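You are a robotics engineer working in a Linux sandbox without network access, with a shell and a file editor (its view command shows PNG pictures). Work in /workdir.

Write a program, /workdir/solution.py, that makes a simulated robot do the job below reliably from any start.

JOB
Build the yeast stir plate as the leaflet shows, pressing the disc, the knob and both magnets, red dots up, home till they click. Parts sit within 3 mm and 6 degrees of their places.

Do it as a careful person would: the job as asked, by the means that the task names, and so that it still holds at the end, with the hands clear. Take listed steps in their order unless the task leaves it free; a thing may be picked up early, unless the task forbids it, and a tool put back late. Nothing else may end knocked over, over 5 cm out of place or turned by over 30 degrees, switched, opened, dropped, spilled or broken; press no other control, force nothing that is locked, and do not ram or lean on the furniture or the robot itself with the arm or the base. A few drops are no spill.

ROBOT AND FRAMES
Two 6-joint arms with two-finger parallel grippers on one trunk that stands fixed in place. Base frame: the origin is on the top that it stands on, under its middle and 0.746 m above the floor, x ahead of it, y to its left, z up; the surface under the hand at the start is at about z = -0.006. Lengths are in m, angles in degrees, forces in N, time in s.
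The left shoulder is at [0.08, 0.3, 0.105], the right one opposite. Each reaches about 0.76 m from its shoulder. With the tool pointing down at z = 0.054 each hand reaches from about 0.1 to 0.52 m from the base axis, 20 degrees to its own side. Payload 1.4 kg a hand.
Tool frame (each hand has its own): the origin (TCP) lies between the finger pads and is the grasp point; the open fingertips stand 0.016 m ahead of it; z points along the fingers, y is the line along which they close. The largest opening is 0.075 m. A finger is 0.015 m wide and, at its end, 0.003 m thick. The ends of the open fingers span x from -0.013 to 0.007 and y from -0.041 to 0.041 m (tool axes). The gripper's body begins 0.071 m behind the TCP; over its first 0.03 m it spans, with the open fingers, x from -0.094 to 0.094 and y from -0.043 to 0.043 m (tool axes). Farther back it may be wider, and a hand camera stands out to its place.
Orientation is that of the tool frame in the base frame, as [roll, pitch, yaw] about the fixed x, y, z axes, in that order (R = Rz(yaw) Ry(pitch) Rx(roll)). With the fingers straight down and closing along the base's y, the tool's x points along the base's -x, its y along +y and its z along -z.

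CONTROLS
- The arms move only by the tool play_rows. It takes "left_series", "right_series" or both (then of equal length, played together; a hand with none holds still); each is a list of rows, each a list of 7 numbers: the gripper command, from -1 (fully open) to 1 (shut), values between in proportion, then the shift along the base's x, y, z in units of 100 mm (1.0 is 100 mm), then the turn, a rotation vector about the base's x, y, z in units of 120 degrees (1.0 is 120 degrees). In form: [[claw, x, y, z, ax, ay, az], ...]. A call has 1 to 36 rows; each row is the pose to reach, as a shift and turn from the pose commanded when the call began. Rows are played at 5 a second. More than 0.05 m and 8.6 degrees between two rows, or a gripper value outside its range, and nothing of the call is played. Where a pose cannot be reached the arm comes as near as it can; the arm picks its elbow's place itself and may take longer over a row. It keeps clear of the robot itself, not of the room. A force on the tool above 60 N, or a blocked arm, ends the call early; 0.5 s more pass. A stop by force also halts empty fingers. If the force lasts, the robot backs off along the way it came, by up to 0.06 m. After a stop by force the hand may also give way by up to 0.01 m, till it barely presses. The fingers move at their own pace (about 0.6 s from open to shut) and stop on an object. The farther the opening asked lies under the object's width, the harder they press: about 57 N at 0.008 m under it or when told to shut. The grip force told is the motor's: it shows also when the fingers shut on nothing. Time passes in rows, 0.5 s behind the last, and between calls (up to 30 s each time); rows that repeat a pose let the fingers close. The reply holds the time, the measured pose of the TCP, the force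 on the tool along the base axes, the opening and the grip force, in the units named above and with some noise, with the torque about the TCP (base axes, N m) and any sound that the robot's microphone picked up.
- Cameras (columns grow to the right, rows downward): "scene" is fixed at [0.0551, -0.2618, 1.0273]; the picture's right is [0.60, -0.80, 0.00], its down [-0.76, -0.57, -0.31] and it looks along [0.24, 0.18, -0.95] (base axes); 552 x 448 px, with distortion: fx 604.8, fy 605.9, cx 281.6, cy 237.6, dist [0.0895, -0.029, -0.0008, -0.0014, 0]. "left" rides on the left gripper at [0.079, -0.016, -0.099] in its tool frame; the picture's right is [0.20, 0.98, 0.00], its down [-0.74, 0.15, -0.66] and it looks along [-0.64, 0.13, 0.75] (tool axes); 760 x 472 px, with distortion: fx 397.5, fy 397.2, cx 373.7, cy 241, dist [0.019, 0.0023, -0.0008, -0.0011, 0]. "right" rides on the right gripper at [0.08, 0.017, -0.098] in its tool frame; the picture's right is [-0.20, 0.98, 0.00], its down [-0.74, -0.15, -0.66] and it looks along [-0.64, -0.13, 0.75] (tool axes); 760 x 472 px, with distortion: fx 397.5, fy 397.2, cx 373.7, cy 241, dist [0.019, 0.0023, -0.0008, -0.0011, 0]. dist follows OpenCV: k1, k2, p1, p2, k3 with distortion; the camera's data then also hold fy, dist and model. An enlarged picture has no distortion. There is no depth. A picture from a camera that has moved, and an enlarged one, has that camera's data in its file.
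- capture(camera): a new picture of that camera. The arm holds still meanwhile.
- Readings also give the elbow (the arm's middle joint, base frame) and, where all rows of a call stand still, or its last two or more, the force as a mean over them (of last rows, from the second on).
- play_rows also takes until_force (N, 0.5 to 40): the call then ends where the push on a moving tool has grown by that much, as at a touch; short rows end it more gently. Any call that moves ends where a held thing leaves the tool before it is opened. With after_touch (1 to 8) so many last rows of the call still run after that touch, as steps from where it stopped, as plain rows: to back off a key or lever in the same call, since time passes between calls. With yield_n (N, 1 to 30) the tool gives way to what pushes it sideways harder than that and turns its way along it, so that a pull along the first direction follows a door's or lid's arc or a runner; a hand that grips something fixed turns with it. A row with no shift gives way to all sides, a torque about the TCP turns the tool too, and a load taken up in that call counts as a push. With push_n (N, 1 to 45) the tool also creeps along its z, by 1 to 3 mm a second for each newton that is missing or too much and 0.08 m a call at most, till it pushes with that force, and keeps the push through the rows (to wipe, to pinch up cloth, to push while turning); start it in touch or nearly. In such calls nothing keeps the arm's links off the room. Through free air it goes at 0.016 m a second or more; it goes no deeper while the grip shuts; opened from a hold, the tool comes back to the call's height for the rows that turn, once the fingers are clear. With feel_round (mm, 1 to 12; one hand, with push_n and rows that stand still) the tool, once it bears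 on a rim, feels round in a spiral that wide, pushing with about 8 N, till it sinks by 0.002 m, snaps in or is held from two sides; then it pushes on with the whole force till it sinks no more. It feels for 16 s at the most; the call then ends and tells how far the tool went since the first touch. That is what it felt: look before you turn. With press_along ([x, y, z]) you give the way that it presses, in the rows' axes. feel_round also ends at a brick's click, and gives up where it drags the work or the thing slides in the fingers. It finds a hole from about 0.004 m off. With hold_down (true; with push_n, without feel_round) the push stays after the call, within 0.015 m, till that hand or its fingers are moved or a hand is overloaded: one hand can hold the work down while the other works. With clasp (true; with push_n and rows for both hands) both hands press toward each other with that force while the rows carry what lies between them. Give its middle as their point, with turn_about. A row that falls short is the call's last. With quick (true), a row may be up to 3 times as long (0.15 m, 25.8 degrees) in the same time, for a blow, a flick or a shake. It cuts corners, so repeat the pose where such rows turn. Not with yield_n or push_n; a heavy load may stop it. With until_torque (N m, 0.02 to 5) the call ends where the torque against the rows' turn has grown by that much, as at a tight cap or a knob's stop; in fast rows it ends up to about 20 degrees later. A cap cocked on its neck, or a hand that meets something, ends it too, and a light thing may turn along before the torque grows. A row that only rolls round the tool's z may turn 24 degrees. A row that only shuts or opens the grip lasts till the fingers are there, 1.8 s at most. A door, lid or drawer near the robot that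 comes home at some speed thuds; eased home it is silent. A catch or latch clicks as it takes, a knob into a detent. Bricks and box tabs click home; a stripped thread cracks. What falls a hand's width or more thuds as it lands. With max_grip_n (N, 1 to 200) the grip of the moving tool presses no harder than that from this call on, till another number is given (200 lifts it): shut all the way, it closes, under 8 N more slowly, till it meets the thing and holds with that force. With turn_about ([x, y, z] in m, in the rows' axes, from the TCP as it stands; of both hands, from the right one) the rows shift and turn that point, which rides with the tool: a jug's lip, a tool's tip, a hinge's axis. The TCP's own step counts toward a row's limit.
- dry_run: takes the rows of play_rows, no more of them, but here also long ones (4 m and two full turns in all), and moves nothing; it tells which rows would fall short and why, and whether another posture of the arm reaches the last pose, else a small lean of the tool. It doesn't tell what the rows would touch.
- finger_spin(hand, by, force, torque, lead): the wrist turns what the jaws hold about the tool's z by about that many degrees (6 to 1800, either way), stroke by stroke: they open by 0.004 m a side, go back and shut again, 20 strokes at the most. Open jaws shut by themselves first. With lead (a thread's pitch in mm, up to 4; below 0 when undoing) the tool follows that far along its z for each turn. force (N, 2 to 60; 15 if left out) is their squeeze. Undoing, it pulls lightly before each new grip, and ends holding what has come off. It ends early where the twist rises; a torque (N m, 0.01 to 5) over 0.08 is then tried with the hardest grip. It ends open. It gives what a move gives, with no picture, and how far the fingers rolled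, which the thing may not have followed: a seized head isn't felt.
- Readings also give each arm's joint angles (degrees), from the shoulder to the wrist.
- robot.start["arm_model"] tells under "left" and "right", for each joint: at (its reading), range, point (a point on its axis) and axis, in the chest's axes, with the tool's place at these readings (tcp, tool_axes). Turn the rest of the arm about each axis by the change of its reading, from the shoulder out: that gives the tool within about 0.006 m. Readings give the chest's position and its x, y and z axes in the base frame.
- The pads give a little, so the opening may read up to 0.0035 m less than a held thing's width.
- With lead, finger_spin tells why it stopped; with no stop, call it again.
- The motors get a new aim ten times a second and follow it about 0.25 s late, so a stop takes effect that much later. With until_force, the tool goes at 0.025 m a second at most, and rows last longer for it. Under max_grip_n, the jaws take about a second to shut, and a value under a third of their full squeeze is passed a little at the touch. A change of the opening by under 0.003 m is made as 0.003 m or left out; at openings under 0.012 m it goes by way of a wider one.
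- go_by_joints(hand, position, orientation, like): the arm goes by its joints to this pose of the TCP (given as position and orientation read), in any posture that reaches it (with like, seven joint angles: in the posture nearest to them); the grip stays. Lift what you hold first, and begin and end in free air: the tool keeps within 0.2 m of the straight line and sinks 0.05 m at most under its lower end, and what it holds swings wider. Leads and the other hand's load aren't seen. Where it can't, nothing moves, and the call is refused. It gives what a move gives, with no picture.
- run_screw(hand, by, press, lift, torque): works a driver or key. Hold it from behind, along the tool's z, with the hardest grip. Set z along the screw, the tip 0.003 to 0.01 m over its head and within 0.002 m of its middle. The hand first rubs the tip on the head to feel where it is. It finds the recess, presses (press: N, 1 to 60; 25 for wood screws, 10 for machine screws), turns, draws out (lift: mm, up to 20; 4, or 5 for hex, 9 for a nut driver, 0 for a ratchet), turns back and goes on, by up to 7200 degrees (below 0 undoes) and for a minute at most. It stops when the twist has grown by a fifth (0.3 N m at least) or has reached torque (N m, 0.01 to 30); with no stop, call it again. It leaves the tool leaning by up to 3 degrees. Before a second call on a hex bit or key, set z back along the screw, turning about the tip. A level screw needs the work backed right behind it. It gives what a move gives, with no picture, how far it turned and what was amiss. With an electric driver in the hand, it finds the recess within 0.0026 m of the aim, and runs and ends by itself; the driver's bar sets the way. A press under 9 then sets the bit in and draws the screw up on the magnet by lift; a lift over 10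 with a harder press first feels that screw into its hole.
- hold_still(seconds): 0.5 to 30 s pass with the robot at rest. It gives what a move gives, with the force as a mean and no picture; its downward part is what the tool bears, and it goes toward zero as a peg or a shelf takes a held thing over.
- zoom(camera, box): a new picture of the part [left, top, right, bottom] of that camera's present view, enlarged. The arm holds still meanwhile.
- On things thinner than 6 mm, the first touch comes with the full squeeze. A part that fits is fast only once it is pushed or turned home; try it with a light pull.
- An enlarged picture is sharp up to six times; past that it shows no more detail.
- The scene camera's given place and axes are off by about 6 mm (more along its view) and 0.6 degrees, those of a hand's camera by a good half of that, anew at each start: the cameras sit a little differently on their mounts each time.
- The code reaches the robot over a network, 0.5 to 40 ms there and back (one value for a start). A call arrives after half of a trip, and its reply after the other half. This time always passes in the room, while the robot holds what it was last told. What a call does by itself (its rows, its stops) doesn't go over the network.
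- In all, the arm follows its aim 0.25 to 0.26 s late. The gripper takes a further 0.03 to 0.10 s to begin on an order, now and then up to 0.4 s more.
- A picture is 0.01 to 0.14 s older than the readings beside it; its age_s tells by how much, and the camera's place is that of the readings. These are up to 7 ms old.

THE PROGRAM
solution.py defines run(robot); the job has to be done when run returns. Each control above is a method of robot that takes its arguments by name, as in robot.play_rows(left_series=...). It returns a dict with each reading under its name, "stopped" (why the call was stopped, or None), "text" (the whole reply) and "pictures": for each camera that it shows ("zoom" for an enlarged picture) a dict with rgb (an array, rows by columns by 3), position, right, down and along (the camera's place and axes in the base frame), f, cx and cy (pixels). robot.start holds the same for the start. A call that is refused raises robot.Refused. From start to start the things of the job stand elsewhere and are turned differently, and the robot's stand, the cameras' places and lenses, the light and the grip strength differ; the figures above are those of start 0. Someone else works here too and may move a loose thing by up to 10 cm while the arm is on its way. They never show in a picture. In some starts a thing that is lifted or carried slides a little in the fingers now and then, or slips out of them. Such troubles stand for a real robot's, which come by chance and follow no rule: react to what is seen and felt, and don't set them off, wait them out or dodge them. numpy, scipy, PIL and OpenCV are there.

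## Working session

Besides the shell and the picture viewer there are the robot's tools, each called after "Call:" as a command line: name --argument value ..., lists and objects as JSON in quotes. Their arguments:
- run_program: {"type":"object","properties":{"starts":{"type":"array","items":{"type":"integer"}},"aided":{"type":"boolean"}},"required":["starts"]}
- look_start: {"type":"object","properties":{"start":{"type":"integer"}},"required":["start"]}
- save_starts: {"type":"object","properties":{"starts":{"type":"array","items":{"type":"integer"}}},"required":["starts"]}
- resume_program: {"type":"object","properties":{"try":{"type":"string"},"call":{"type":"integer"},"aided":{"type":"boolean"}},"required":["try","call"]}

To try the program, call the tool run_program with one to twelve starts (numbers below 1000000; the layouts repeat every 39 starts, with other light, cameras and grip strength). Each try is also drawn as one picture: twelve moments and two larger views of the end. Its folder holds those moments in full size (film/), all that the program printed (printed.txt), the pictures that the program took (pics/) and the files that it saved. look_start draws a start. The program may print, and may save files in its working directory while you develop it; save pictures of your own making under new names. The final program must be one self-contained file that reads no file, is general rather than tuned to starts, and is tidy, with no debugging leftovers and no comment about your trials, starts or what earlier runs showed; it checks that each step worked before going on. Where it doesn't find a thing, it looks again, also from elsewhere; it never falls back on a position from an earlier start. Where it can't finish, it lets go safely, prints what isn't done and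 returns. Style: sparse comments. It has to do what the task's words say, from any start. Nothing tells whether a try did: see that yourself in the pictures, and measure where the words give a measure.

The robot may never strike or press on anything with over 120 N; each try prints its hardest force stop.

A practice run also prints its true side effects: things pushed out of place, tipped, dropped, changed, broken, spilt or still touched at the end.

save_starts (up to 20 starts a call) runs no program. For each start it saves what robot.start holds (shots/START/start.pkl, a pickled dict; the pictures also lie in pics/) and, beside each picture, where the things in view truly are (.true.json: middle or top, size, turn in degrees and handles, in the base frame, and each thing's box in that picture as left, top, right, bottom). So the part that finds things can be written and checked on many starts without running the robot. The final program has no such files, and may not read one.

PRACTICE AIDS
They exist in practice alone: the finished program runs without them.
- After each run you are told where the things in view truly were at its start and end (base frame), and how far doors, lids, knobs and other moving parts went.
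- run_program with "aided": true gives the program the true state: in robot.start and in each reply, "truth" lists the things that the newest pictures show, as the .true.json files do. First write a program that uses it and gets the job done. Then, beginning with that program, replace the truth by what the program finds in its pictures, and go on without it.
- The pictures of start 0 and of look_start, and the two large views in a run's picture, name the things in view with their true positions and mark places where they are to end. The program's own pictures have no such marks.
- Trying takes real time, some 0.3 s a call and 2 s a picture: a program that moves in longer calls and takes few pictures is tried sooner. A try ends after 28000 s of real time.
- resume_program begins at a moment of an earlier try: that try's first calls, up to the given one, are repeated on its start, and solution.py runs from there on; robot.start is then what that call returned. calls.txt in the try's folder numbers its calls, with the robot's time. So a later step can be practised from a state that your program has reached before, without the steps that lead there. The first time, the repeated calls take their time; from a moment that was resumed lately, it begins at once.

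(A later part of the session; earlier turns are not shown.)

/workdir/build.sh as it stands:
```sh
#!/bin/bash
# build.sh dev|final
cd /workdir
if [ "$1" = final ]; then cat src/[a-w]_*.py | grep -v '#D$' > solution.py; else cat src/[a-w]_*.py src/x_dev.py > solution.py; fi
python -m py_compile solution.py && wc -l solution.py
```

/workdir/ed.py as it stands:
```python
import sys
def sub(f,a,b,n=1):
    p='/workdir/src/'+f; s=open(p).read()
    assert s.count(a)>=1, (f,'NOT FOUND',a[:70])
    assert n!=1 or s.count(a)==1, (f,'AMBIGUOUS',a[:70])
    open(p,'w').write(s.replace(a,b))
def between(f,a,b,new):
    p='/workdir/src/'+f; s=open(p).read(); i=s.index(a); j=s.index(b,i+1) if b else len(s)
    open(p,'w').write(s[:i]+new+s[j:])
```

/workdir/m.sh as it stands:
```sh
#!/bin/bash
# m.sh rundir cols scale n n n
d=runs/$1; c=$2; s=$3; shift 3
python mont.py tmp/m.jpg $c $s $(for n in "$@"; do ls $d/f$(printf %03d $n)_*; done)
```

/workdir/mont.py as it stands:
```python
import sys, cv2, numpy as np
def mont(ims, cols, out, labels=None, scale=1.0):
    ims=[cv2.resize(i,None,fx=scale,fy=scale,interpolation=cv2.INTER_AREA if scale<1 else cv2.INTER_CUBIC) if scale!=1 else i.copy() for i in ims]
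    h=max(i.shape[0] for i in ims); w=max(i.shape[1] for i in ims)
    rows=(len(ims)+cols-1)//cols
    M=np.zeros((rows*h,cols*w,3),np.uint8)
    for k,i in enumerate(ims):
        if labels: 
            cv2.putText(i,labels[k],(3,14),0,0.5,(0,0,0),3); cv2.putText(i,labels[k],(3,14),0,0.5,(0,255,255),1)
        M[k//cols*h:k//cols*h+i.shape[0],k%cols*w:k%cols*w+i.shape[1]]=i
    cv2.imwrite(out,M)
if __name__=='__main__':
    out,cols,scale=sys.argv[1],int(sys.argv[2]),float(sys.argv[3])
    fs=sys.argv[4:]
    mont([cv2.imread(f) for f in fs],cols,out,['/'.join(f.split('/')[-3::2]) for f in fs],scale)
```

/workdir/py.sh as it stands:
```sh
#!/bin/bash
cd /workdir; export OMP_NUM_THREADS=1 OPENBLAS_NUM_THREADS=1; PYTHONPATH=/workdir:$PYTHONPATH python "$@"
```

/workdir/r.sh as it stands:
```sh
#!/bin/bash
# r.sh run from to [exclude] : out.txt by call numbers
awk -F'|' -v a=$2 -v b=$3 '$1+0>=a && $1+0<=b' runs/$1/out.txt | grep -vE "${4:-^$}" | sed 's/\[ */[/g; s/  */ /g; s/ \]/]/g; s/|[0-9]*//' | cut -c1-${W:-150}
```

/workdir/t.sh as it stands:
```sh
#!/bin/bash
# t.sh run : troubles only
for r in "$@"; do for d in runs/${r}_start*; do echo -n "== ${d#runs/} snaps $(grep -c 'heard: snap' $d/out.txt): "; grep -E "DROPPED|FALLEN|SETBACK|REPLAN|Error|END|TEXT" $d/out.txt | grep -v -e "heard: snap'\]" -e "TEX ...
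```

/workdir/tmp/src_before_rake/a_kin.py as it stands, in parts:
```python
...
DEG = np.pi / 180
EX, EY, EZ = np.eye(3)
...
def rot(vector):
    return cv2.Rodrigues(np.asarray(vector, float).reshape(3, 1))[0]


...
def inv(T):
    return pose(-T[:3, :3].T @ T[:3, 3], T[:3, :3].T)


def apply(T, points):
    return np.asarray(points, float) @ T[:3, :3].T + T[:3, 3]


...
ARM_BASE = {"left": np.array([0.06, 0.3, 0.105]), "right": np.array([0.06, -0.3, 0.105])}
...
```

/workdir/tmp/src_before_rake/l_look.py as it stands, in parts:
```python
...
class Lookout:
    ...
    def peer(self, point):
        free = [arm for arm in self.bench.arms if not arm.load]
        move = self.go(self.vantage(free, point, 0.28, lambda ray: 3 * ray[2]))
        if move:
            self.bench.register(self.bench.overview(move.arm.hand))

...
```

```bash
cd /workdir && ./build.sh final && python tmp/lint.py; grep -n '.\{121,\}' solution.py; ./build.sh dev
```

```text
2841 solution.py
unused top ['run']
unused methods []
unused attrs set()
2340:        free, before_wall = [arm for arm in self.bench.arms if not arm.load], apply(inv(self.bench.leaflet.T), point)[1] < 0.07
2355:        for (span, bearings), base in itertools.product(((0.16, (-60, 0, 60)), (0.66, (-30, 0, 30))), ARM_BASE.values()):
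2971 solution.py
```

Call:
run_program --starts '[67,68,69,70,71,72,73,74,75,76,116,183]' --aided true

```text
start 67: the program ran to its end; ended at 635 s after 543 calls; force stops 0; side effects: none; picture: runs/064_start67/film.png
truly, at the start (base frame, m): stir plate case middle [0.283, -0.111, 0.02], turned -87.0 degrees; speed board middle [0.369, 0.078, 0.018], turned -109.0 degrees; fan middle [0.178, 0.026, 0.005], turned -96.0 degrees; stir plate top middle [0.235, -0.3, 0.003], turned 50.0 degrees; magnet disc middle [0.486, 0.201, -0.001], turned 28.0 degrees; magnet middle [0.209, 0.259, -0.001], turned -116.0 degrees; magnet middle [0.11, -0.113, -0.001], turned -103.0 degrees; speed knob middle [0.323, -0.428, 0.003], turned -23.0 degrees; leaflet middle [0.583, -0.14, 0.13], turned -77.0 degrees; slotted block middle [0.369, 0.078, 0.001], turned -109.0 degrees
truly, at the end (base frame, m): stir plate case middle [0.283, -0.111, 0.02], turned -87.0 degrees; speed board middle [0.361, -0.107, 0.018], turned -87.0 degrees; stir plate top middle [0.31, -0.109, 0.051], turned 93.0 degrees; magnet disc middle [0.311, -0.109, 0.03], turned 93.0 degrees; speed knob middle [0.211, -0.115, 0.036], turned -102.0 degrees; slotted block middle [0.368, 0.078, 0.001], turned -109.0 degrees
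The stir plate is built.

start 68: the program ran to its end; ended at 674 s after 658 calls; force stops 0; side effects: none; picture: runs/064_start68/film.png
truly, at the start (base frame, m): stir plate case middle [0.177, -0.109, 0.017], turned 76.0 degrees; speed board middle [0.344, 0.044, 0.016], turned -76.0 degrees; fan middle [0.216, 0.087, 0.003], turned 168.0 degrees; stir plate top middle [0.351, -0.411, 0.002], turned -49.0 degrees; magnet disc middle [0.315, 0.198, -0.002], turned -84.0 degrees; magnet middle [0.233, 0.009, -0.003], turned -50.0 degrees; magnet middle [0.394, 0.258, -0.003], turned -153.0 degrees; speed knob middle [0.394, -0.211, 0.001], turned -133.0 degrees; slotted block middle [0.344, 0.044, 0.0], turned -76.0 degrees; leaflet middle [0.551, -0.029, 0.118], turned -80.0 degrees
truly, at the end (base frame, m): stir plate case middle [0.177, -0.109, 0.017], turned 76.0 degrees; speed board middle [0.107, -0.091, 0.016], turned -104.0 degrees; fan middle [0.152, -0.103, 0.013], turned 166.0 degrees; stir plate top middle [0.152, -0.103, 0.046], turned -14.0 degrees; magnet disc middle [0.152, -0.103, 0.026], turned -104.0 degrees; magnet middle [0.148, -0.117, 0.034], turned -163.0 degrees; magnet middle [0.155, -0.088, 0.034], turned 76.0 degrees; speed knob middle [0.241, -0.125, 0.032], turned -56.0 degrees; slotted block middle [0.345, 0.044, 0.0], turned -77.0 degrees
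The stir plate is built.

start 69: the program ran to its end; ended at 562 s after 526 calls; force stops 0; side effects: none; picture: runs/064_start69/film.png
truly, at the start (base frame, m): stir plate case middle [0.234, -0.146, 0.022], turned 173.0 degrees; speed board middle [0.33, 0.019, 0.021], turned -62.0 degrees; fan middle [0.4, 0.141, 0.008], turned -14.0 degrees; stir plate top middle [0.392, -0.43, 0.006], turned -4.0 degrees; magnet disc middle [0.231, 0.096, 0.002], turned 0.0 degrees; magnet middle [0.357, -0.249, 0.002], turned -96.0 degrees; magnet middle [0.255, 0.033, 0.002], turned 41.0 degrees; speed knob middle [0.206, -0.433, 0.006], turned -54.0 degrees; leaflet middle [0.599, -0.242, 0.137], turned -95.0 degrees; slotted block middle [0.33, 0.019, 0.004], turned -62.0 degrees; dried wort tub middle [0.702, 0.506, 0.075], turned -94.0 degrees
truly, at the end (base frame, m): stir plate case middle [0.234, -0.146, 0.022], turned 173.0 degrees; speed board middle [0.224, -0.218, 0.021], turned -7.0 degrees; fan middle [0.231, -0.172, 0.018], turned -98.0 degrees; stir plate top middle [0.232, -0.171, 0.051], turned 83.0 degrees; magnet disc middle [0.231, -0.172, 0.031], turned 172.0 degrees; magnet middle [0.246, -0.174, 0.039], turned 177.0 degrees; magnet middle [0.217, -0.17, 0.039], turned 170.0 degrees; speed knob middle [0.243, -0.079, 0.037], turned 114.0 degrees; leaflet middle [0.599, -0.242, 0.137], turned -95.0 degrees; slotted block middle [0.33, 0.019, 0.004], turned -61.0 degrees
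The stir plate is built.

start 70: the program ran to its end; ended at 535 s after 487 calls; force stops 0; side effects: none; picture: runs/064_start70/film.png
truly, at the start (base frame, m): stir plate case middle [0.211, -0.121, 0.026], turned -72.0 degrees; speed board middle [0.405, 0.01, 0.025], turned -58.0 degrees; fan middle [0.166, 0.029, 0.012], turned 140.0 degrees; stir plate top middle [0.389, -0.343, 0.011], turned -104.0 degrees; magnet disc middle [0.29, 0.202, 0.006], turned -84.0 degrees; magnet middle [0.288, -0.24, 0.006], turned -75.0 degrees; magnet middle [0.438, 0.134, 0.006], turned -85.0 degrees; speed knob middle [0.414, -0.484, 0.01], turned -106.0 degrees; leaflet middle [0.594, -0.134, 0.13], turned -85.0 degrees; slotted block middle [0.405, 0.01, 0.008], turned -58.0 degrees
truly, at the end (base frame, m): stir plate case middle [0.211, -0.121, 0.026], turned -72.0 degrees; stir plate top middle [0.236, -0.112, 0.057], turned 108.0 degrees; magnet middle [0.242, -0.128, 0.044], turned 44.0 degrees; speed knob middle [0.143, -0.143, 0.042], turned 22.0 degrees
The stir plate is built.

start 71: the program ran to its end; ended at 623 s after 599 calls; force stops 0; side effects: none; picture: runs/064_start71/film.png
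truly, at the start (base frame, m): stir plate case middle [0.311, -0.144, 0.022], turned -119.0 degrees; speed board middle [0.266, 0.066, 0.021], turned -107.0 degrees; fan middle [0.408, 0.2, 0.01], turned 56.0 degrees; stir plate top middle [0.249, -0.317, 0.008], turned 79.0 degrees; magnet disc middle [0.406, 0.015, 0.004], turned 66.0 degrees; magnet middle [0.327, 0.149, 0.004], turned 102.0 degrees; magnet middle [0.094, -0.086, 0.004], turned -146.0 degrees; leaflet middle [0.573, -0.224, 0.123], turned -104.0 degrees; slotted block middle [0.266, 0.066, 0.006], turned -107.0 degrees; dried wort tub middle [0.822, 0.413, 0.068], turned -107.0 degrees
truly, at the end (base frame, m): stir plate case middle [0.311, -0.144, 0.022], turned -119.0 degrees; fan middle [0.332, -0.154, 0.019], turned -29.0 degrees; stir plate top middle [0.332, -0.155, 0.05], turned -119.0 degrees; magnet disc middle [0.332, -0.154, 0.031], turned 60.0 degrees; magnet middle [0.339, -0.142, 0.038], turned 59.0 degrees; speed knob middle [0.256, -0.113, 0.037], turned -120.0 degrees; slotted block middle [0.266, 0.066, 0.006], turned -107.0 degrees; leaflet middle [0.573, -0.224, 0.123], turned -104.0 degrees
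The stir plate is built.

start 72: the program ran to its end; ended at 601 s after 581 calls; force stops 0; side effects: none; picture: runs/064_start72/film.png
truly, at the start (base frame, m): stir plate case middle [0.171, -0.133, 0.022], turned -44.0 degrees; speed board middle [0.371, -0.014, 0.021], turned -119.0 degrees; fan middle [0.112, 0.052, 0.009], turned -3.0 degrees; stir plate top middle [0.181, -0.426, 0.008], turned 64.0 degrees; magnet disc middle [0.2, 0.233, 0.004], turned -101.0 degrees; magnet middle [0.318, 0.102, 0.004], turned -24.0 degrees; magnet middle [0.354, 0.063, 0.004], turned 157.0 degrees; speed knob middle [0.364, -0.366, 0.007], turned 87.0 degrees; leaflet middle [0.58, -0.14, 0.127], turned -98.0 degrees; slotted block middle [0.371, -0.014, 0.006], turned -119.0 degrees; dried wort tub middle [0.798, 0.426, 0.079], turned -106.0 degrees
truly, at the end (base frame, m): stir plate case middle [0.292, -0.195, 0.022], turned -44.0 degrees; speed board middle [0.34, -0.145, 0.021], turned 137.0 degrees; stir plate top middle [0.308, -0.178, 0.05], turned -44.0 degrees; magnet middle [0.299, -0.168, 0.039], turned -43.0 degrees; magnet middle [0.319, -0.187, 0.039], turned 74.0 degrees; speed knob middle [0.247, -0.242, 0.037], turned 40.0 degrees; slotted block middle [0.371, -0.014, 0.006], turned -119.0 degrees
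The stir plate is built.

start 73: the program ran to its end; ended at 625 s after 570 calls; force stops 0; side effects: none; picture: runs/064_start73/film.png
truly, at the start (base frame, m): stir plate case middle [0.213, -0.056, 0.02], turned -109.0 degrees; speed board middle [0.354, -0.067, 0.019], turned -113.0 degrees; fan middle [0.333, 0.116, 0.007], turned 36.0 degrees; stir plate top middle [0.208, -0.304, 0.005], turned -22.0 degrees; magnet disc middle [0.387, 0.251, 0.001], turned 130.0 degrees; magnet middle [0.374, 0.03, 0.001], turned -44.0 degrees; magnet middle [0.413, 0.002, 0.001], turned 103.0 degrees; speed knob middle [0.431, -0.279, 0.005], turned 60.0 degrees; slotted block middle [0.354, -0.067, 0.003], turned -113.0 degrees; leaflet middle [0.622, -0.04, 0.118], turned -90.0 degrees
truly, at the end (base frame, m): stir plate case middle [0.212, -0.056, 0.02], turned -109.0 degrees; speed board middle [0.28, -0.079, 0.019], turned -109.0 degrees; fan middle [0.236, -0.065, 0.017], turned -20.0 degrees; stir plate top middle [0.236, -0.064, 0.049], turned 161.0 degrees; magnet middle [0.24, -0.051, 0.037], turned -48.0 degrees; magnet middle [0.231, -0.078, 0.037], turned 72.0 degrees; speed knob middle [0.15, -0.034, 0.035], turned -126.0 degrees; slotted block middle [0.354, -0.067, 0.003], turned -113.0 degrees
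The stir plate is built.

start 74: the program ran to its end; ended at 592 s after 566 calls; force stops 0; side effects: none; picture: runs/064_start74/film.png
truly, at the start (base frame, m): stir plate case middle [0.219, 0.133, 0.024], turned 84.0 degrees; speed board middle [0.307, 0.274, 0.023], turned -94.0 degrees; fan middle [0.385, 0.296, 0.01], turned -7.0 degrees; stir plate top middle [0.186, -0.069, 0.008], turned -143.0 degrees; magnet disc middle [0.312, 0.436, 0.004], turned -144.0 degrees; magnet middle [0.254, 0.263, 0.004], turned -91.0 degrees; magnet middle [0.371, 0.207, 0.004], turned 136.0 degrees; speed knob middle [0.363, 0.1, 0.007], turned 150.0 degrees; slotted block middle [0.307, 0.274, 0.006], turned -94.0 degrees; leaflet middle [0.631, 0.011, 0.126], turned -87.0 degrees
truly, at the end (base frame, m): stir plate case middle [0.219, 0.133, 0.024], turned 84.0 degrees; speed board middle [0.143, 0.142, 0.023], turned -96.0 degrees; stir plate top middle [0.193, 0.136, 0.055], turned 174.0 degrees; magnet disc middle [0.193, 0.135, 0.034], turned -96.0 degrees; magnet middle [0.191, 0.12, 0.042], turned -53.0 degrees; speed knob middle [0.29, 0.125, 0.04], turned -126.0 degrees; slotted block middle [0.307, 0.274, 0.006], turned -94.0 degrees
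The stir plate is built.

start 75: the program ran to its end; ended at 565 s after 553 calls; force stops 0; side effects: none; picture: runs/064_start75/film.png
truly, at the start (base frame, m): stir plate case middle [0.218, -0.112, 0.021], turned -52.0 degrees; speed board middle [0.377, -0.025, 0.02], turned -106.0 degrees; fan middle [0.283, 0.051, 0.008], turned -176.0 degrees; stir plate top middle [0.269, -0.416, 0.006], turned -150.0 degrees; magnet disc middle [0.134, 0.115, 0.002], turned 51.0 degrees; magnet middle [0.343, 0.077, 0.002], turned -22.0 degrees; magnet middle [0.341, 0.202, 0.002], turned -161.0 degrees; speed knob middle [0.35, -0.286, 0.006], turned -66.0 degrees; slotted block middle [0.377, -0.025, 0.004], turned -106.0 degrees; leaflet middle [0.598, -0.071, 0.131], turned -94.0 degrees; dried wort tub middle [0.633, 0.629, 0.068], turned -88.0 degrees
truly, at the end (base frame, m): stir plate case middle [0.218, -0.112, 0.021], turned -52.0 degrees; speed board middle [0.274, -0.069, 0.02], turned 128.0 degrees; fan middle [0.238, -0.098, 0.018], turned -143.0 degrees; stir plate top middle [0.238, -0.097, 0.049], turned 128.0 degrees; speed knob middle [0.166, -0.152, 0.036], turned -125.0 degrees
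The stir plate is built.

start 76: the program ran to its end; ended at 620 s after 547 calls; force stops 0; side effects: none; picture: runs/064_start76/film.png
truly, at the start (base frame, m): stir plate case middle [0.289, -0.062, 0.019], turned -83.0 degrees; speed board middle [0.427, 0.092, 0.018], turned -61.0 degrees; fan middle [0.114, -0.013, 0.007], turned -43.0 degrees; stir plate top middle [0.353, -0.242, 0.005], turned -84.0 degrees; magnet disc middle [0.216, 0.087, 0.001], turned 11.0 degrees; magnet middle [0.223, 0.24, 0.001], turned 26.0 degrees; magnet middle [0.314, 0.077, 0.001], turned 63.0 degrees; speed knob middle [0.516, -0.327, 0.005], turned 29.0 degrees; slotted block middle [0.427, 0.092, 0.003], turned -61.0 degrees; leaflet middle [0.644, -0.098, 0.135], turned -83.0 degrees; dried wort tub middle [0.575, 0.702, 0.072], turned -81.0 degrees
truly, at the end (base frame, m): stir plate case middle [0.289, -0.062, 0.019], turned -83.0 degrees; speed board middle [0.355, -0.053, 0.018], turned -83.0 degrees; stir plate top middle [0.312, -0.059, 0.046], turned -82.0 degrees; magnet middle [0.311, -0.045, 0.035], turned -144.0 degrees; speed knob middle [0.227, -0.069, 0.033], turned 81.0 degrees; slotted block middle [0.426, 0.092, 0.003], turned -60.0 degrees
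The stir plate is built.

start 116: the program ran to its end; ended at 661 s after 640 calls; force stops 0; side effects: none; picture: runs/064_start116/film.png
truly, at the start (base frame, m): stir plate case middle [0.282, -0.13, 0.017], turned -95.0 degrees; speed board middle [0.288, 0.056, 0.016], turned -69.0 degrees; fan middle [0.328, 0.216, 0.005], turned -44.0 degrees; stir plate top middle [0.302, -0.367, 0.003], turned -79.0 degrees; magnet disc middle [0.111, 0.057, -0.001], turned 91.0 degrees; magnet middle [0.454, -0.202, -0.001], turned 125.0 degrees; magnet middle [0.324, -0.034, -0.001], turned -21.0 degrees; speed knob middle [0.175, -0.244, 0.003], turned -45.0 degrees; leaflet middle [0.602, -0.193, 0.128], turned -100.0 degrees; slotted block middle [0.288, 0.056, 0.001], turned -69.0 degrees; dried wort tub middle [0.766, 0.507, 0.067], turned -99.0 degrees
truly, at the end (base frame, m): stir plate case middle [0.282, -0.13, 0.017], turned -95.0 degrees; speed board middle [0.351, -0.136, 0.016], turned -94.0 degrees; fan middle [0.306, -0.132, 0.014], turned -95.0 degrees; stir plate top middle [0.306, -0.132, 0.045], turned -5.0 degrees; magnet middle [0.307, -0.118, 0.033], turned -24.0 degrees; magnet middle [0.305, -0.146, 0.033], turned 23.0 degrees; speed knob middle [0.219, -0.124, 0.032], turned 131.0 degrees; slotted block middle [0.289, 0.057, 0.001], turned -69.0 degrees; leaflet middle [0.602, -0.193, 0.128], turned -100.0 degrees
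The stir plate is built.

start 183: the program ran to its end; ended at 701 s after 639 calls; force stops 0; side effects: none; picture: runs/064_start183/film.png
truly, at the start (base frame, m): stir plate case middle [0.292, -0.292, 0.021], turned -35.0 degrees; speed board middle [0.317, -0.054, 0.02], turned -19.0 degrees; fan middle [0.13, -0.157, 0.008], turned 8.0 degrees; stir plate top middle [0.53, -0.281, 0.007], turned 47.0 degrees; magnet disc middle [0.134, 0.009, 0.003], turned 177.0 degrees; magnet middle [0.042, -0.098, 0.003], turned 4.0 degrees; magnet middle [0.142, -0.065, 0.003], turned 73.0 degrees; speed knob middle [0.775, -0.006, 0.006], turned -52.0 degrees; leaflet middle [0.448, 0.149, 0.14], turned 3.0 degrees; slotted block middle [0.317, -0.054, 0.005], turned -19.0 degrees
truly, at the end (base frame, m): stir plate case middle [0.292, -0.292, 0.021], turned -36.0 degrees; stir plate top middle [0.306, -0.272, 0.049], turned -125.0 degrees; speed knob middle [0.254, -0.345, 0.036], turned -86.0 degrees; leaflet middle [0.448, 0.149, 0.14], turned 3.0 degrees; slotted block middle [0.317, -0.055, 0.005], turned -19.0 degrees; dried wort tub middle [-0.138, 0.429, 0.076], turned -17.0 degrees
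The stir plate is built.
```

```bash
cd /workdir && N=400 ./t.sh 064; echo; cat > tmp/e1.py <<'E'
from ed import *
sub('l_look.py','''        free, before_wall = [arm for arm in self.bench.arms if not arm.load], apply(inv(self.bench.leaflet.T), point)[1] < 0.07
''','''        free = [arm for arm in self.bench.arms if not arm.load]
        before_wall = apply(inv(self.bench.leaflet.T), point)[1] < 0.07
''')
sub('l_look.py','''        for (span, bearings), base in itertools.product(((0.16, (-60, 0, 60)), (0.66, (-30, 0, 30))), ARM_BASE.values()):
            yield from (partial(self.peer, base * [1, 1, 0] + span * rot(EZ * a * DEG) @ EX) for a in bearings)
''','''        for (span, spread), base, side in itertools.product(((0.16, 60), (0.66, 30)), ARM_BASE.values(), (-1, 0, 1)):
            yield partial(self.peer, base * [1, 1, 0] + span * rot(EZ * side * spread * DEG) @ EX)
''')
E
./py.sh tmp/e1.py; ./build.sh dev; cp -r src tmp/src_064
```

```text
== 064_start116 snaps 4: 640 END cpu 53.763;
== 064_start183 snaps 4: 419 RP top ?;639 END cpu 53.025;
== 064_start67 snaps 4: 543 END cpu 54.263;
== 064_start68 snaps 4: 658 END cpu 51.128;
== 064_start69 snaps 4: 526 END cpu 46.198;
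== 064_start70 snaps 4: 306 RP magnet ?;487 END cpu 45.942;
== 064_start71 snaps 4: 192 SB disc ?;599 END cpu 57.756;
== 064_start72 snaps 4: 581 END cpu 53.766;
== 064_start73 snaps 4: 570 END cpu 57.353;
== 064_start74 snaps 4: 141 RP disc ?;566 END cpu 55.301;
== 064_start75 snaps 4: 553 END cpu 48.753;
== 064_start76 snaps 4: 547 END cpu 48.404;

2972 solution.py
```

Call:
run_program --starts '[1014,1015,1016,1017,1018,1019,1021,1022,1023,1024,1025,1026]' --aided true

```text
start 1014: the program ran to its end; ended at 661 s after 599 calls; force stops 0; side effects: none; picture: runs/065_start1014/film.png
truly, at the start (base frame, m): stir plate case middle [0.297, -0.174, 0.019], turned -79.0 degrees; speed board middle [0.218, 0.037, 0.018], turned -109.0 degrees; fan middle [0.259, -0.06, 0.006], turned -34.0 degrees; stir plate top middle [0.401, -0.325, 0.004], turned -22.0 degrees; magnet disc middle [0.35, 0.171, 0.0], turned 162.0 degrees; magnet middle [0.419, -0.136, 0.0], turned 3.0 degrees; magnet middle [0.368, -0.002, 0.0], turned -71.0 degrees; speed knob middle [0.372, -0.46, 0.004], turned 28.0 degrees; leaflet middle [0.576, -0.078, 0.118], turned -86.0 degrees; dried wort tub middle [0.578, 0.565, 0.064], turned -83.0 degrees; slotted block middle [0.218, 0.037, 0.002], turned -109.0 degrees
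truly, at the end (base frame, m): stir plate case middle [0.297, -0.174, 0.019], turned -79.0 degrees; stir plate top middle [0.32, -0.17, 0.047], turned -169.0 degrees; magnet disc middle [0.322, -0.168, 0.027], turned 101.0 degrees; speed knob middle [0.233, -0.186, 0.033], turned -101.0 degrees; slotted block middle [0.218, 0.037, 0.002], turned -109.0 degrees; dried wort tub middle [0.578, 0.565, 0.064], turned -83.0 degrees
The stir plate is built.

start 1015: the program ran to its end; ended at 614 s after 546 calls; force stops 0; side effects: none; picture: runs/065_start1015/film.png
truly, at the start (base frame, m): stir plate case middle [0.284, -0.153, 0.017], turned -71.0 degrees; speed board middle [0.296, 0.041, 0.016], turned -96.0 degrees; fan middle [0.184, 0.002, 0.004], turned -22.0 degrees; stir plate top middle [0.434, -0.43, 0.002], turned 99.0 degrees; magnet disc middle [0.408, 0.11, -0.002], turned 103.0 degrees; magnet middle [0.429, -0.246, -0.002], turned 72.0 degrees; magnet middle [0.316, 0.168, -0.002], turned -145.0 degrees; speed knob middle [0.32, -0.362, 0.002], turned 84.0 degrees; slotted block middle [0.296, 0.041, 0.0], turned -96.0 degrees; leaflet middle [0.633, -0.005, 0.128], turned -82.0 degrees; dried wort tub middle [0.605, 0.632, 0.072], turned -84.0 degrees
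truly, at the end (base frame, m): stir plate case middle [0.284, -0.153, 0.017], turned -71.0 degrees; stir plate top middle [0.308, -0.144, 0.046], turned 109.0 degrees; magnet middle [0.303, -0.132, 0.034], turned 4.0 degrees; magnet middle [0.313, -0.159, 0.034], turned -103.0 degrees; speed knob middle [0.221, -0.174, 0.032], turned 0.0 degrees; slotted block middle [0.295, 0.041, 0.0], turned -96.0 degrees
The stir plate is built.

start 1016: the program ran to its end; ended at 1067 s after 945 calls; force stops 0; side effects: none; picture: runs/065_start1016/film.png
truly, at the start (base frame, m): stir plate case middle [0.228, -0.035, 0.018], turned 138.0 degrees; speed board middle [0.409, 0.071, 0.017], turned -87.0 degrees; fan middle [0.427, -0.13, 0.005], turned 1.0 degrees; stir plate top middle [0.197, -0.263, 0.004], turned -174.0 degrees; magnet disc middle [0.183, 0.168, 0.0], turned 77.0 degrees; magnet middle [0.115, 0.2, 0.0], turned -170.0 degrees; magnet middle [0.312, 0.22, 0.0], turned -87.0 degrees; speed knob middle [0.399, -0.285, 0.003], turned 144.0 degrees; slotted block middle [0.409, 0.071, 0.002], turned -87.0 degrees; leaflet middle [0.64, 0.009, 0.122], turned -90.0 degrees
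truly, at the end (base frame, m): stir plate case middle [0.228, -0.035, 0.018], turned 138.0 degrees; speed board middle [0.182, -0.086, 0.017], turned -42.0 degrees; fan middle [0.212, -0.054, 0.015], turned -43.0 degrees; stir plate top middle [0.197, -0.263, 0.004], turned -174.0 degrees; magnet disc middle [0.212, -0.054, 0.027], turned 138.0 degrees; magnet middle [0.115, 0.2, 0.0], turned -170.0 degrees; magnet middle [0.202, -0.044, 0.034], turned 46.0 degrees; speed knob middle [0.399, -0.285, 0.003], turned 144.0 degrees; slotted block middle [0.41, 0.071, 0.002], turned -87.0 degrees
Not done: magnet, top, knob still to be put in (the magnet is not where it was).

start 1017: the program ran to its end; ended at 663 s after 590 calls; force stops 0; side effects: none; picture: runs/065_start1017/film.png
truly, at the start (base frame, m): stir plate case middle [0.178, -0.021, 0.023], turned 101.0 degrees; speed board middle [0.32, 0.152, 0.022], turned -53.0 degrees; fan middle [0.241, 0.294, 0.009], turned -84.0 degrees; stir plate top middle [0.24, -0.249, 0.008], turned -1.0 degrees; magnet disc middle [0.405, 0.35, 0.003], turned -96.0 degrees; magnet middle [0.425, -0.035, 0.003], turned -151.0 degrees; magnet middle [0.393, 0.135, 0.003], turned -41.0 degrees; speed knob middle [0.357, -0.213, 0.007], turned 109.0 degrees; slotted block middle [0.32, 0.152, 0.006], turned -53.0 degrees; leaflet middle [0.625, -0.039, 0.127], turned -87.0 degrees
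truly, at the end (base frame, m): stir plate case middle [0.27, 0.002, 0.023], turned 101.0 degrees; speed board middle [0.196, -0.012, 0.022], turned -79.0 degrees; fan middle [0.245, -0.003, 0.02], turned 11.0 degrees; stir plate top middle [0.244, -0.003, 0.054], turned 101.0 degrees; magnet disc middle [0.245, -0.003, 0.033], turned -79.0 degrees; magnet middle [0.247, -0.018, 0.041], turned -3.0 degrees; speed knob middle [0.338, 0.015, 0.039], turned 178.0 degrees; slotted block middle [0.32, 0.152, 0.006], turned -53.0 degrees
The stir plate is built.

start 1018: the program ran to its end; ended at 547 s after 545 calls; force stops 0; side effects: none; picture: runs/065_start1018/film.png
truly, at the start (base frame, m): stir plate case middle [0.282, -0.18, 0.019], turned 35.0 degrees; speed board middle [0.372, 0.045, 0.018], turned -96.0 degrees; fan middle [0.454, -0.047, 0.006], turned -112.0 degrees; stir plate top middle [0.375, -0.409, 0.005], turned 31.0 degrees; magnet disc middle [0.245, 0.153, 0.001], turned 1.0 degrees; magnet middle [0.301, -0.048, 0.001], turned -10.0 degrees; magnet middle [0.474, 0.108, 0.001], turned -32.0 degrees; speed knob middle [0.434, -0.164, 0.004], turned 118.0 degrees; slotted block middle [0.372, 0.045, 0.003], turned -96.0 degrees; leaflet middle [0.621, -0.111, 0.118], turned -88.0 degrees
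truly, at the end (base frame, m): stir plate case middle [0.282, -0.18, 0.019], turned 35.0 degrees; stir plate top middle [0.269, -0.161, 0.047], turned 35.0 degrees; magnet middle [0.256, -0.168, 0.036], turned -56.0 degrees; speed knob middle [0.319, -0.233, 0.034], turned 153.0 degrees; slotted block middle [0.371, 0.045, 0.003], turned -96.0 degrees
The stir plate is built.

start 1019: the program ran to its end; ended at 531 s after 484 calls; force stops 0; side effects: none; picture: runs/065_start1019/film.png
truly, at the start (base frame, m): stir plate case middle [0.28, -0.171, 0.022], turned 71.0 degrees; speed board middle [0.422, -0.084, 0.021], turned -84.0 degrees; fan middle [0.371, 0.203, 0.01], turned 97.0 degrees; stir plate top middle [0.312, -0.447, 0.008], turned -92.0 degrees; magnet disc middle [0.248, 0.108, 0.004], turned -104.0 degrees; magnet middle [0.288, -0.022, 0.004], turned 86.0 degrees; magnet middle [0.169, 0.044, 0.004], turned 148.0 degrees; speed knob middle [0.426, -0.453, 0.007], turned -99.0 degrees; slotted block middle [0.422, -0.084, 0.006], turned -84.0 degrees; leaflet middle [0.611, -0.081, 0.137], turned -98.0 degrees; dried wort tub middle [0.717, 0.506, 0.07], turned -92.0 degrees
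truly, at the end (base frame, m): stir plate case middle [0.279, -0.169, 0.022], turned 71.0 degrees; speed board middle [0.215, -0.146, 0.021], turned -109.0 degrees; stir plate top middle [0.257, -0.162, 0.05], turned -19.0 degrees; magnet middle [0.253, -0.175, 0.038], turned 72.0 degrees; speed knob middle [0.339, -0.19, 0.036], turned -40.0 degrees; slotted block middle [0.421, -0.084, 0.006], turned -84.0 degrees
The stir plate is built.

start 1021: the program ran to its end; ended at 708 s after 650 calls; force stops 0; side effects: none; picture: runs/065_start1021/film.png
truly, at the start (base frame, m): stir plate case middle [0.287, 0.04, 0.025], turned 87.0 degrees; speed board middle [0.287, 0.214, 0.024], turned -57.0 degrees; fan middle [0.384, 0.33, 0.011], turned 158.0 degrees; stir plate top middle [0.497, -0.321, 0.01], turned 10.0 degrees; magnet disc middle [0.235, 0.348, 0.006], turned -170.0 degrees; magnet middle [0.11, 0.054, 0.005], turned 74.0 degrees; magnet middle [0.348, 0.253, 0.005], turned 113.0 degrees; speed knob middle [0.391, -0.071, 0.009], turned 143.0 degrees; slotted block middle [0.287, 0.214, 0.008], turned -57.0 degrees; leaflet middle [0.628, 0.094, 0.131], turned -72.0 degrees
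truly, at the end (base frame, m): stir plate case middle [0.286, 0.041, 0.025], turned 87.0 degrees; speed board middle [0.215, 0.044, 0.024], turned -93.0 degrees; stir plate top middle [0.262, 0.042, 0.054], turned 178.0 degrees; magnet middle [0.262, 0.057, 0.041], turned -16.0 degrees; speed knob middle [0.353, 0.038, 0.04], turned -174.0 degrees; slotted block middle [0.287, 0.214, 0.008], turned -56.0 degrees
The stir plate is built.

start 1022: the program ran to its end; ended at 651 s after 631 calls; force stops 0; side effects: none; picture: runs/065_start1022/film.png
truly, at the start (base frame, m): stir plate case middle [0.441, 0.363, 0.022], turned 45.0 degrees; speed board middle [0.606, 0.175, 0.021], turned -164.0 degrees; fan middle [0.624, 0.427, 0.008], turned -103.0 degrees; stir plate top middle [0.223, 0.167, 0.006], turned 166.0 degrees; magnet disc middle [0.437, 0.106, 0.002], turned -130.0 degrees; magnet middle [0.574, 0.231, 0.002], turned 53.0 degrees; magnet middle [0.526, 0.191, 0.002], turned -139.0 degrees; speed knob middle [0.392, 0.182, 0.006], turned -151.0 degrees; slotted block middle [0.606, 0.175, 0.004], turned -164.0 degrees; leaflet middle [0.559, -0.108, 0.128], turned -143.0 degrees
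truly, at the end (base frame, m): stir plate case middle [0.441, 0.363, 0.022], turned 45.0 degrees; fan middle [0.423, 0.382, 0.018], turned 135.0 degrees; stir plate top middle [0.423, 0.382, 0.052], turned 134.0 degrees; speed knob middle [0.49, 0.314, 0.037], turned -105.0 degrees; leaflet middle [0.559, -0.108, 0.128], turned -143.0 degrees
The stir plate is built.

start 1023: the program ran to its end; ended at 648 s after 572 calls; force stops 0; side effects: none; picture: runs/065_start1023/film.png
truly, at the start (base frame, m): stir plate case middle [0.442, -0.117, 0.02], turned -59.0 degrees; speed board middle [0.267, -0.164, 0.019], turned -58.0 degrees; fan middle [0.293, 0.008, 0.007], turned -44.0 degrees; stir plate top middle [0.454, -0.377, 0.006], turned -25.0 degrees; magnet disc middle [0.202, 0.05, 0.002], turned 147.0 degrees; magnet middle [0.324, 0.1, 0.002], turned 76.0 degrees; speed knob middle [0.593, -0.252, 0.005], turned -26.0 degrees; slotted block middle [0.267, -0.164, 0.004], turned -58.0 degrees; leaflet middle [0.549, 0.096, 0.131], turned -36.0 degrees; dried wort tub middle [0.135, 0.569, 0.071], turned -45.0 degrees
truly, at the end (base frame, m): stir plate case middle [0.402, -0.127, 0.02], turned -79.0 degrees; speed board middle [0.468, -0.114, 0.019], turned 101.0 degrees; fan middle [0.425, -0.123, 0.017], turned -79.0 degrees; stir plate top middle [0.425, -0.123, 0.046], turned -169.0 degrees; speed knob middle [0.342, -0.139, 0.033], turned -125.0 degrees; slotted block middle [0.267, -0.164, 0.004], turned -59.0 degrees; dried wort tub middle [0.135, 0.569, 0.071], turned -45.0 degrees; leaflet middle [0.549, 0.096, 0.131], turned -36.0 degrees
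The stir plate is built.

start 1024: the program ran to its end; ended at 831 s after 761 calls; force stops 0; side effects: none; picture: runs/065_start1024/film.png
truly, at the start (base frame, m): stir plate case middle [0.266, -0.135, 0.024], turned -99.0 degrees; speed board middle [0.222, 0.004, 0.023], turned -81.0 degrees; fan middle [0.166, 0.237, 0.01], turned 76.0 degrees; stir plate top middle [0.27, -0.362, 0.009], turned 105.0 degrees; magnet disc middle [0.194, 0.133, 0.005], turned 163.0 degrees; magnet middle [0.397, 0.008, 0.005], turned -14.0 degrees; magnet middle [0.291, 0.045, 0.005], turned 53.0 degrees; speed knob middle [0.337, -0.518, 0.008], turned -118.0 degrees; leaflet middle [0.593, -0.16, 0.134], turned -77.0 degrees; slotted block middle [0.222, 0.004, 0.007], turned -81.0 degrees; dried wort tub middle [0.597, 0.592, 0.071], turned -87.0 degrees
truly, at the end (base frame, m): stir plate case middle [0.265, -0.135, 0.024], turned -99.0 degrees; speed board middle [0.337, -0.147, 0.023], turned -99.0 degrees; stir plate top middle [0.291, -0.139, 0.053], turned 171.0 degrees; magnet middle [0.288, -0.153, 0.041], turned 40.0 degrees; speed knob middle [0.199, -0.124, 0.039], turned 130.0 degrees; slotted block middle [0.222, 0.004, 0.007], turned -81.0 degrees
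The stir plate is built.

start 1025: the program ran to its end; ended at 626 s after 591 calls; force stops 0; side effects: none; picture: runs/065_start1025/film.png
truly, at the start (base frame, m): stir plate case middle [0.267, -0.107, 0.02], turned 99.0 degrees; speed board middle [0.376, 0.058, 0.019], turned -60.0 degrees; fan middle [0.263, 0.184, 0.007], turned -1.0 degrees; stir plate top middle [0.395, -0.315, 0.005], turned 67.0 degrees; magnet disc middle [0.461, -0.112, 0.001], turned 49.0 degrees; magnet middle [0.287, 0.003, 0.0], turned 9.0 degrees; magnet middle [0.444, 0.095, 0.0], turned 14.0 degrees; speed knob middle [0.321, -0.469, 0.004], turned 108.0 degrees; slotted block middle [0.376, 0.058, 0.003], turned -60.0 degrees; leaflet middle [0.644, -0.121, 0.133], turned -88.0 degrees; dried wort tub middle [0.622, 0.62, 0.069], turned -84.0 degrees
truly, at the end (base frame, m): stir plate case middle [0.267, -0.107, 0.02], turned 99.0 degrees; speed board middle [0.195, -0.117, 0.019], turned -81.0 degrees; fan middle [0.243, -0.111, 0.017], turned -171.0 degrees; stir plate top middle [0.242, -0.11, 0.05], turned 98.0 degrees; magnet middle [0.241, -0.096, 0.037], turned 37.0 degrees; magnet middle [0.245, -0.126, 0.037], turned -110.0 degrees; speed knob middle [0.335, -0.096, 0.035], turned -132.0 degrees; slotted block middle [0.375, 0.058, 0.003], turned -60.0 degrees
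The stir plate is built.

start 1026: the program ran to its end; ended at 687 s after 622 calls; force stops 0; side effects: none; picture: runs/065_start1026/film.png
truly, at the start (base frame, m): stir plate case middle [0.303, -0.135, 0.018], turned -73.0 degrees; speed board middle [0.421, -0.021, 0.017], turned -69.0 degrees; fan middle [0.141, 0.203, 0.005], turned 15.0 degrees; stir plate top middle [0.411, -0.307, 0.003], turned -23.0 degrees; magnet disc middle [0.396, 0.168, -0.001], turned -161.0 degrees; magnet middle [0.33, 0.141, -0.001], turned -104.0 degrees; magnet middle [0.386, 0.067, -0.001], turned 88.0 degrees; speed knob middle [0.313, -0.499, 0.003], turned 92.0 degrees; slotted block middle [0.421, -0.021, 0.001], turned -69.0 degrees; leaflet middle [0.622, 0.034, 0.131], turned -82.0 degrees; dried wort tub middle [0.578, 0.643, 0.067], turned -79.0 degrees
truly, at the end (base frame, m): stir plate case middle [0.303, -0.135, 0.018], turned -73.0 degrees; speed board middle [0.374, -0.112, 0.017], turned 107.0 degrees; stir plate top middle [0.327, -0.128, 0.048], turned -163.0 degrees; magnet middle [0.324, -0.114, 0.036], turned -10.0 degrees; speed knob middle [0.237, -0.156, 0.034], turned -22.0 degrees
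The stir plate is built.
```

```bash
cd /workdir && N=600 ./t.sh 065 | grep -v "snaps 4: [0-9]* END"; echo; grep -E " magnet f" runs/065_start1016/out.txt | sed 's/|[0-9]*//; s/  */ /g' | awk '{print}' | cut -c1-90 | sed -n '1,8p'; echo ...; n=$(grep -m1 -E "SETBACK|REPLAN" runs/065_start1016/out.txt | cut -d'|' -f1); W=120 ./r.sh 065_start1016 $((n-8)) $((n+2)) "fit f[0-9]* (case|top|fan|block|disc|knob)|between|arrived"
```

```text
== 065_start1014 snaps 4: 150 RP disc ?;599 END cpu 52.208;
== 065_start1015 snaps 4: 192 SB magnet ?;546 END cpu 55.001;
== 065_start1016 snaps 2: 248 RP magnet ?;263 RP no red dot is to be seen;284 RP magnet ?;359 RP magnet ?;413 RP magnet ?;488 RP magnet ?;504 RP no red dot is to be seen;572 SB magnet is not to be found;589 RP no red dot is to be seen;603 RP magnet ?;607 RP magnet ?;621 RP magnet ?;625 RP magnet ?;639 RP magnet ?;644 RP no red dot is to be seen;658 RP magnet ?;679 RP magnet ?;693 RP magnet ?;722 RP magnet ?;727 RP magnet ?;760 RP magnet ?;764 RP magnet ?;769 RP magnet ?;773 RP no red dot is to be seen;816 RP magnet ?;859 RP magnet ?;901 RP magnet ?;906 RP magnet ?;920 RP magnet ?;934 RP magnet ?;945 END cpu 260.166;
== 065_start1017 snaps 4: 217 RP magnet has moved;590 END cpu 57.053;
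== 065_start1018 snaps 4: 296 RP magnet ?;545 END cpu 48.603;
== 065_start1022 snaps 4: 101 RP fan ?;631 END cpu 52.458;
== 065_start1024 snaps 4: 410 RP magnet ?;761 END cpu 60.618;
== 065_start1025 snaps 4: 414 RP top ?;591 END cpu 57.122;

15 magnet f007 [0.31 0.22] k 9 0.92 rival 0.91 lying 0.92 up 0.29
15 magnet f008 [0.18 0.46] k 14 0.79 rival 0.69 lying 0.79 up 0.30
29 magnet f022 [0.31 0.23] k 9 0.85 rival 0.85 lying 0.85 up 0.36
35 magnet f031 [0.31 0.23] k 28 0.86 rival 0.85 lying 0.86 up 0.41
176 magnet f061 [0.3 0.22] k 27 0.94 rival 0.62 lying 0.94 up 0.67
178 magnet f063 [0.3 0.23] k 27 0.98 rival 0.39 lying 0.98 up 0.33
181 magnet f066 [0.3 0.23] k 27 0.98 rival 0.27 lying 0.98 up 0.29
203 magnet f071 [0.3 0.21] k 36 0.99 rival 0.22 lying 0.23 up 0.99
...
240 released 18.0 -0.013 [-0.21 0.32 -12.3]
244 SEATED magnet [0.01 -0.11 0.13] [0.05 0.18 -0.01] True
244 TRUTH magnet(14.1,0.5 z35.0 yaw-92 tilt0)
244 fit f086 magnet 0.98 n111 1.0
246 magnet f087 [0.16 0.46] k 14 0.03 rival -0.03 lying 0.03 up 0.00
247 magnet f088 [0.16 0.46] k 14 0.03 rival -0.03 lying 0.03 up 0.00
248 register left
248 state s=0.943 z=-2.5 case(-5,3,1) top(1,4,2) fan(-4,4,2) block(-9,7,2) board(-4,3,-179) disc(-5,4,1) knob(0,9,0) mag
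248 REPLAN the magnet is not where it was
```

```bash
cd /workdir && grep -E " magnet f" runs/065_start1016/out.txt | sed 's/|[0-9]*//; s/  */ /g; s/\[ /[/; s/ \]/]/' | awk '$1>248 && $8>0.6 {print $1,$3,$4,$5,$7,$8}' | tr '\n' ';' | cut -c1-2500; echo; ls runs/065_start1016/pics | head -30 | tr '\n' ' '; ls runs/065_start1016/pics | wc -l
```

```text
258 f093 [0.1 0.2] 19 0.93;260 f094 [0.1 0.2] 19 0.94;263 f097 [0.1 0.2] 24 0.85;279 f108 [0.26 -0.31] 10 0.78;352 f141 [0.41 -0.31] 36 0.64;408 f166 [0.04 0.01] 18 0.72;481 f202 [0.41 -0.31] 36 0.63;500 f214 [0.59 0.67] 21 0.84;502 f215 [0.6 0.68] 21 0.81;504 f218 [0.59 0.68] 13 0.61;584 f251 [0.1 0.2] 19 0.93;586 f252 [0.1 0.2] 19 0.94;589 f255 [0.1 0.2] 24 0.86;599 f262 [0.33 0.6] 22 0.85;603 f265 [0.58 0.68] 3 0.69;617 f272 [0.02 0.05] 24 0.71;621 f281 [0.39 -0.06] 13 0.83;635 f307 [0.05 0.01] 19 0.71;639 f318 [0.15 -0.33] 27 0.76;642 f319 [0.16 -0.32] 34 0.80;644 f323 [0.14 -0.3] 34 0.73;654 f331 [0.6 0.53] 21 0.73;674 f353 [0.26 -0.31] 10 0.71;689 f364 [0.05 -0.02] 33 0.72;693 f373 [0.1 0.31] 24 0.61;693 f374 [0.1 0.27] 23 0.62;718 f399 [0.36 0.07] 11 0.73;722 f408 [0.41 -0.24] 36 0.66;756 f446 [0.23 0.08] 33 0.71;760 f450 [0.34 -0.06] 15 0.89;764 f459 [0.04 -0.11] 23 0.81;769 f462 [0.13 -0.28] 1 0.68;771 f463 [0.14 -0.28] 34 0.73;773 f467 [0.14 -0.27] 35 0.75;811 f506 [0.24 0.09] 23 0.70;854 f553 [0.3 0.04] 23 0.66;897 f594 [0.33 0.01] 5 0.64;901 f601 [0.2 0.1] 14 0.65;916 f610 [0.52 0.65] 22 0.63;930 f617 [0.51 0.66] 22 0.68;

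000_left.json 000_left.png 000_right.json 000_right.png 000_scene.json 000_scene.png 004_scene.json 004_scene.png 008_zoom.json 008_zoom.png 009_zoom.json 009_zoom.png 010_zoom.json 010_zoom.png 011_zoom.json 011_zoom.png 012_zoom.json 012_zoom.png 013_zoom.json 013_zoom.png 014_zoom.json 014_zoom.png 015_zoom.json 015_zoom.png 016_zoom.json 016_zoom.png 017_scene.json 017_scene.png 018_scene.json 018_scene.png 1138
```

View /workdir/runs/065_start1016/film.png

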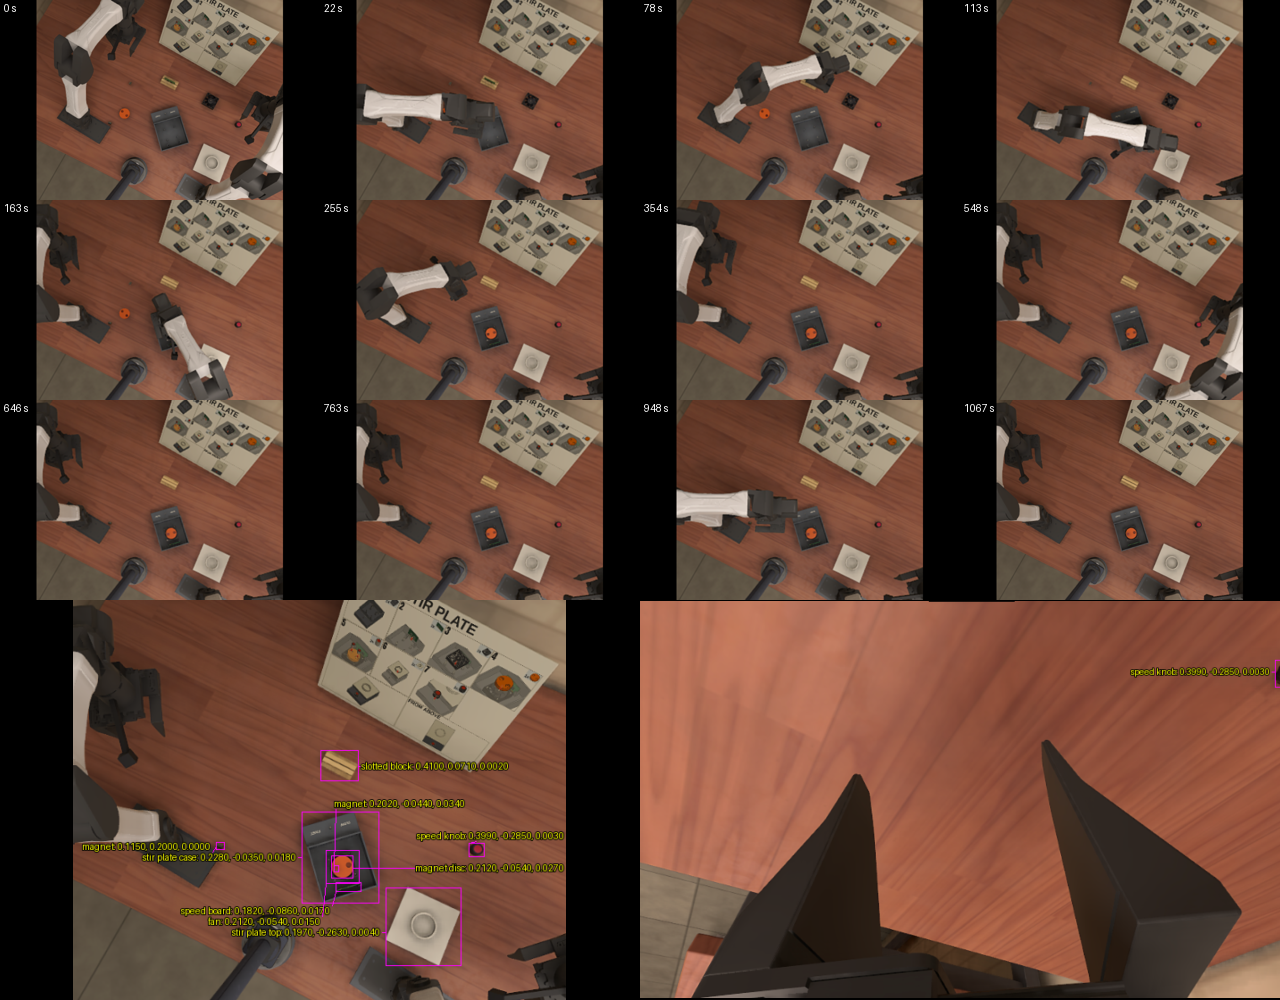

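```bash
cd /workdir && W=140 ./r.sh 065_start1016 258 263 "fit f[0-9]* (case|top|fan|block|disc|knob)|between|arrived|state"; ./m.sh 065_start1016 4 0.6 93 94 95 96 97 98 99; ls runs/065_start1016/pics | grep -E "^26[0-4]"
```

```text
258 register scene
258 magnet f093 [0.1 0.2] k 19 0.93 rival 0.85 lying 0.93 up 0.33
260 magnet f094 [0.1 0.2] k 19 0.94 rival 0.89 lying 0.94 up 0.28
260 fit f095 magnet 0.86 n100 [0.28 -0.07 -0.25] [0.08 0.02 0.88]
260 fit f096 magnet 0.86 n58 [0.11 -0.15 -0.25] [-0.03 -0.01 0.41]
263 magnet f097 [0.1 0.2] k 24 0.85 rival 0.56 lying 0.85 up 0.31
263 fit f098 magnet 0.47 n38 [-0.69 -4.11 1.48] [0.16 0.17 -16.89]
263 fit f099 magnet 0.49 n39 [-1.47 0.41 1.2] [-0.01 0.02 0.]
263 REPLAN no red dot is to be seen
```

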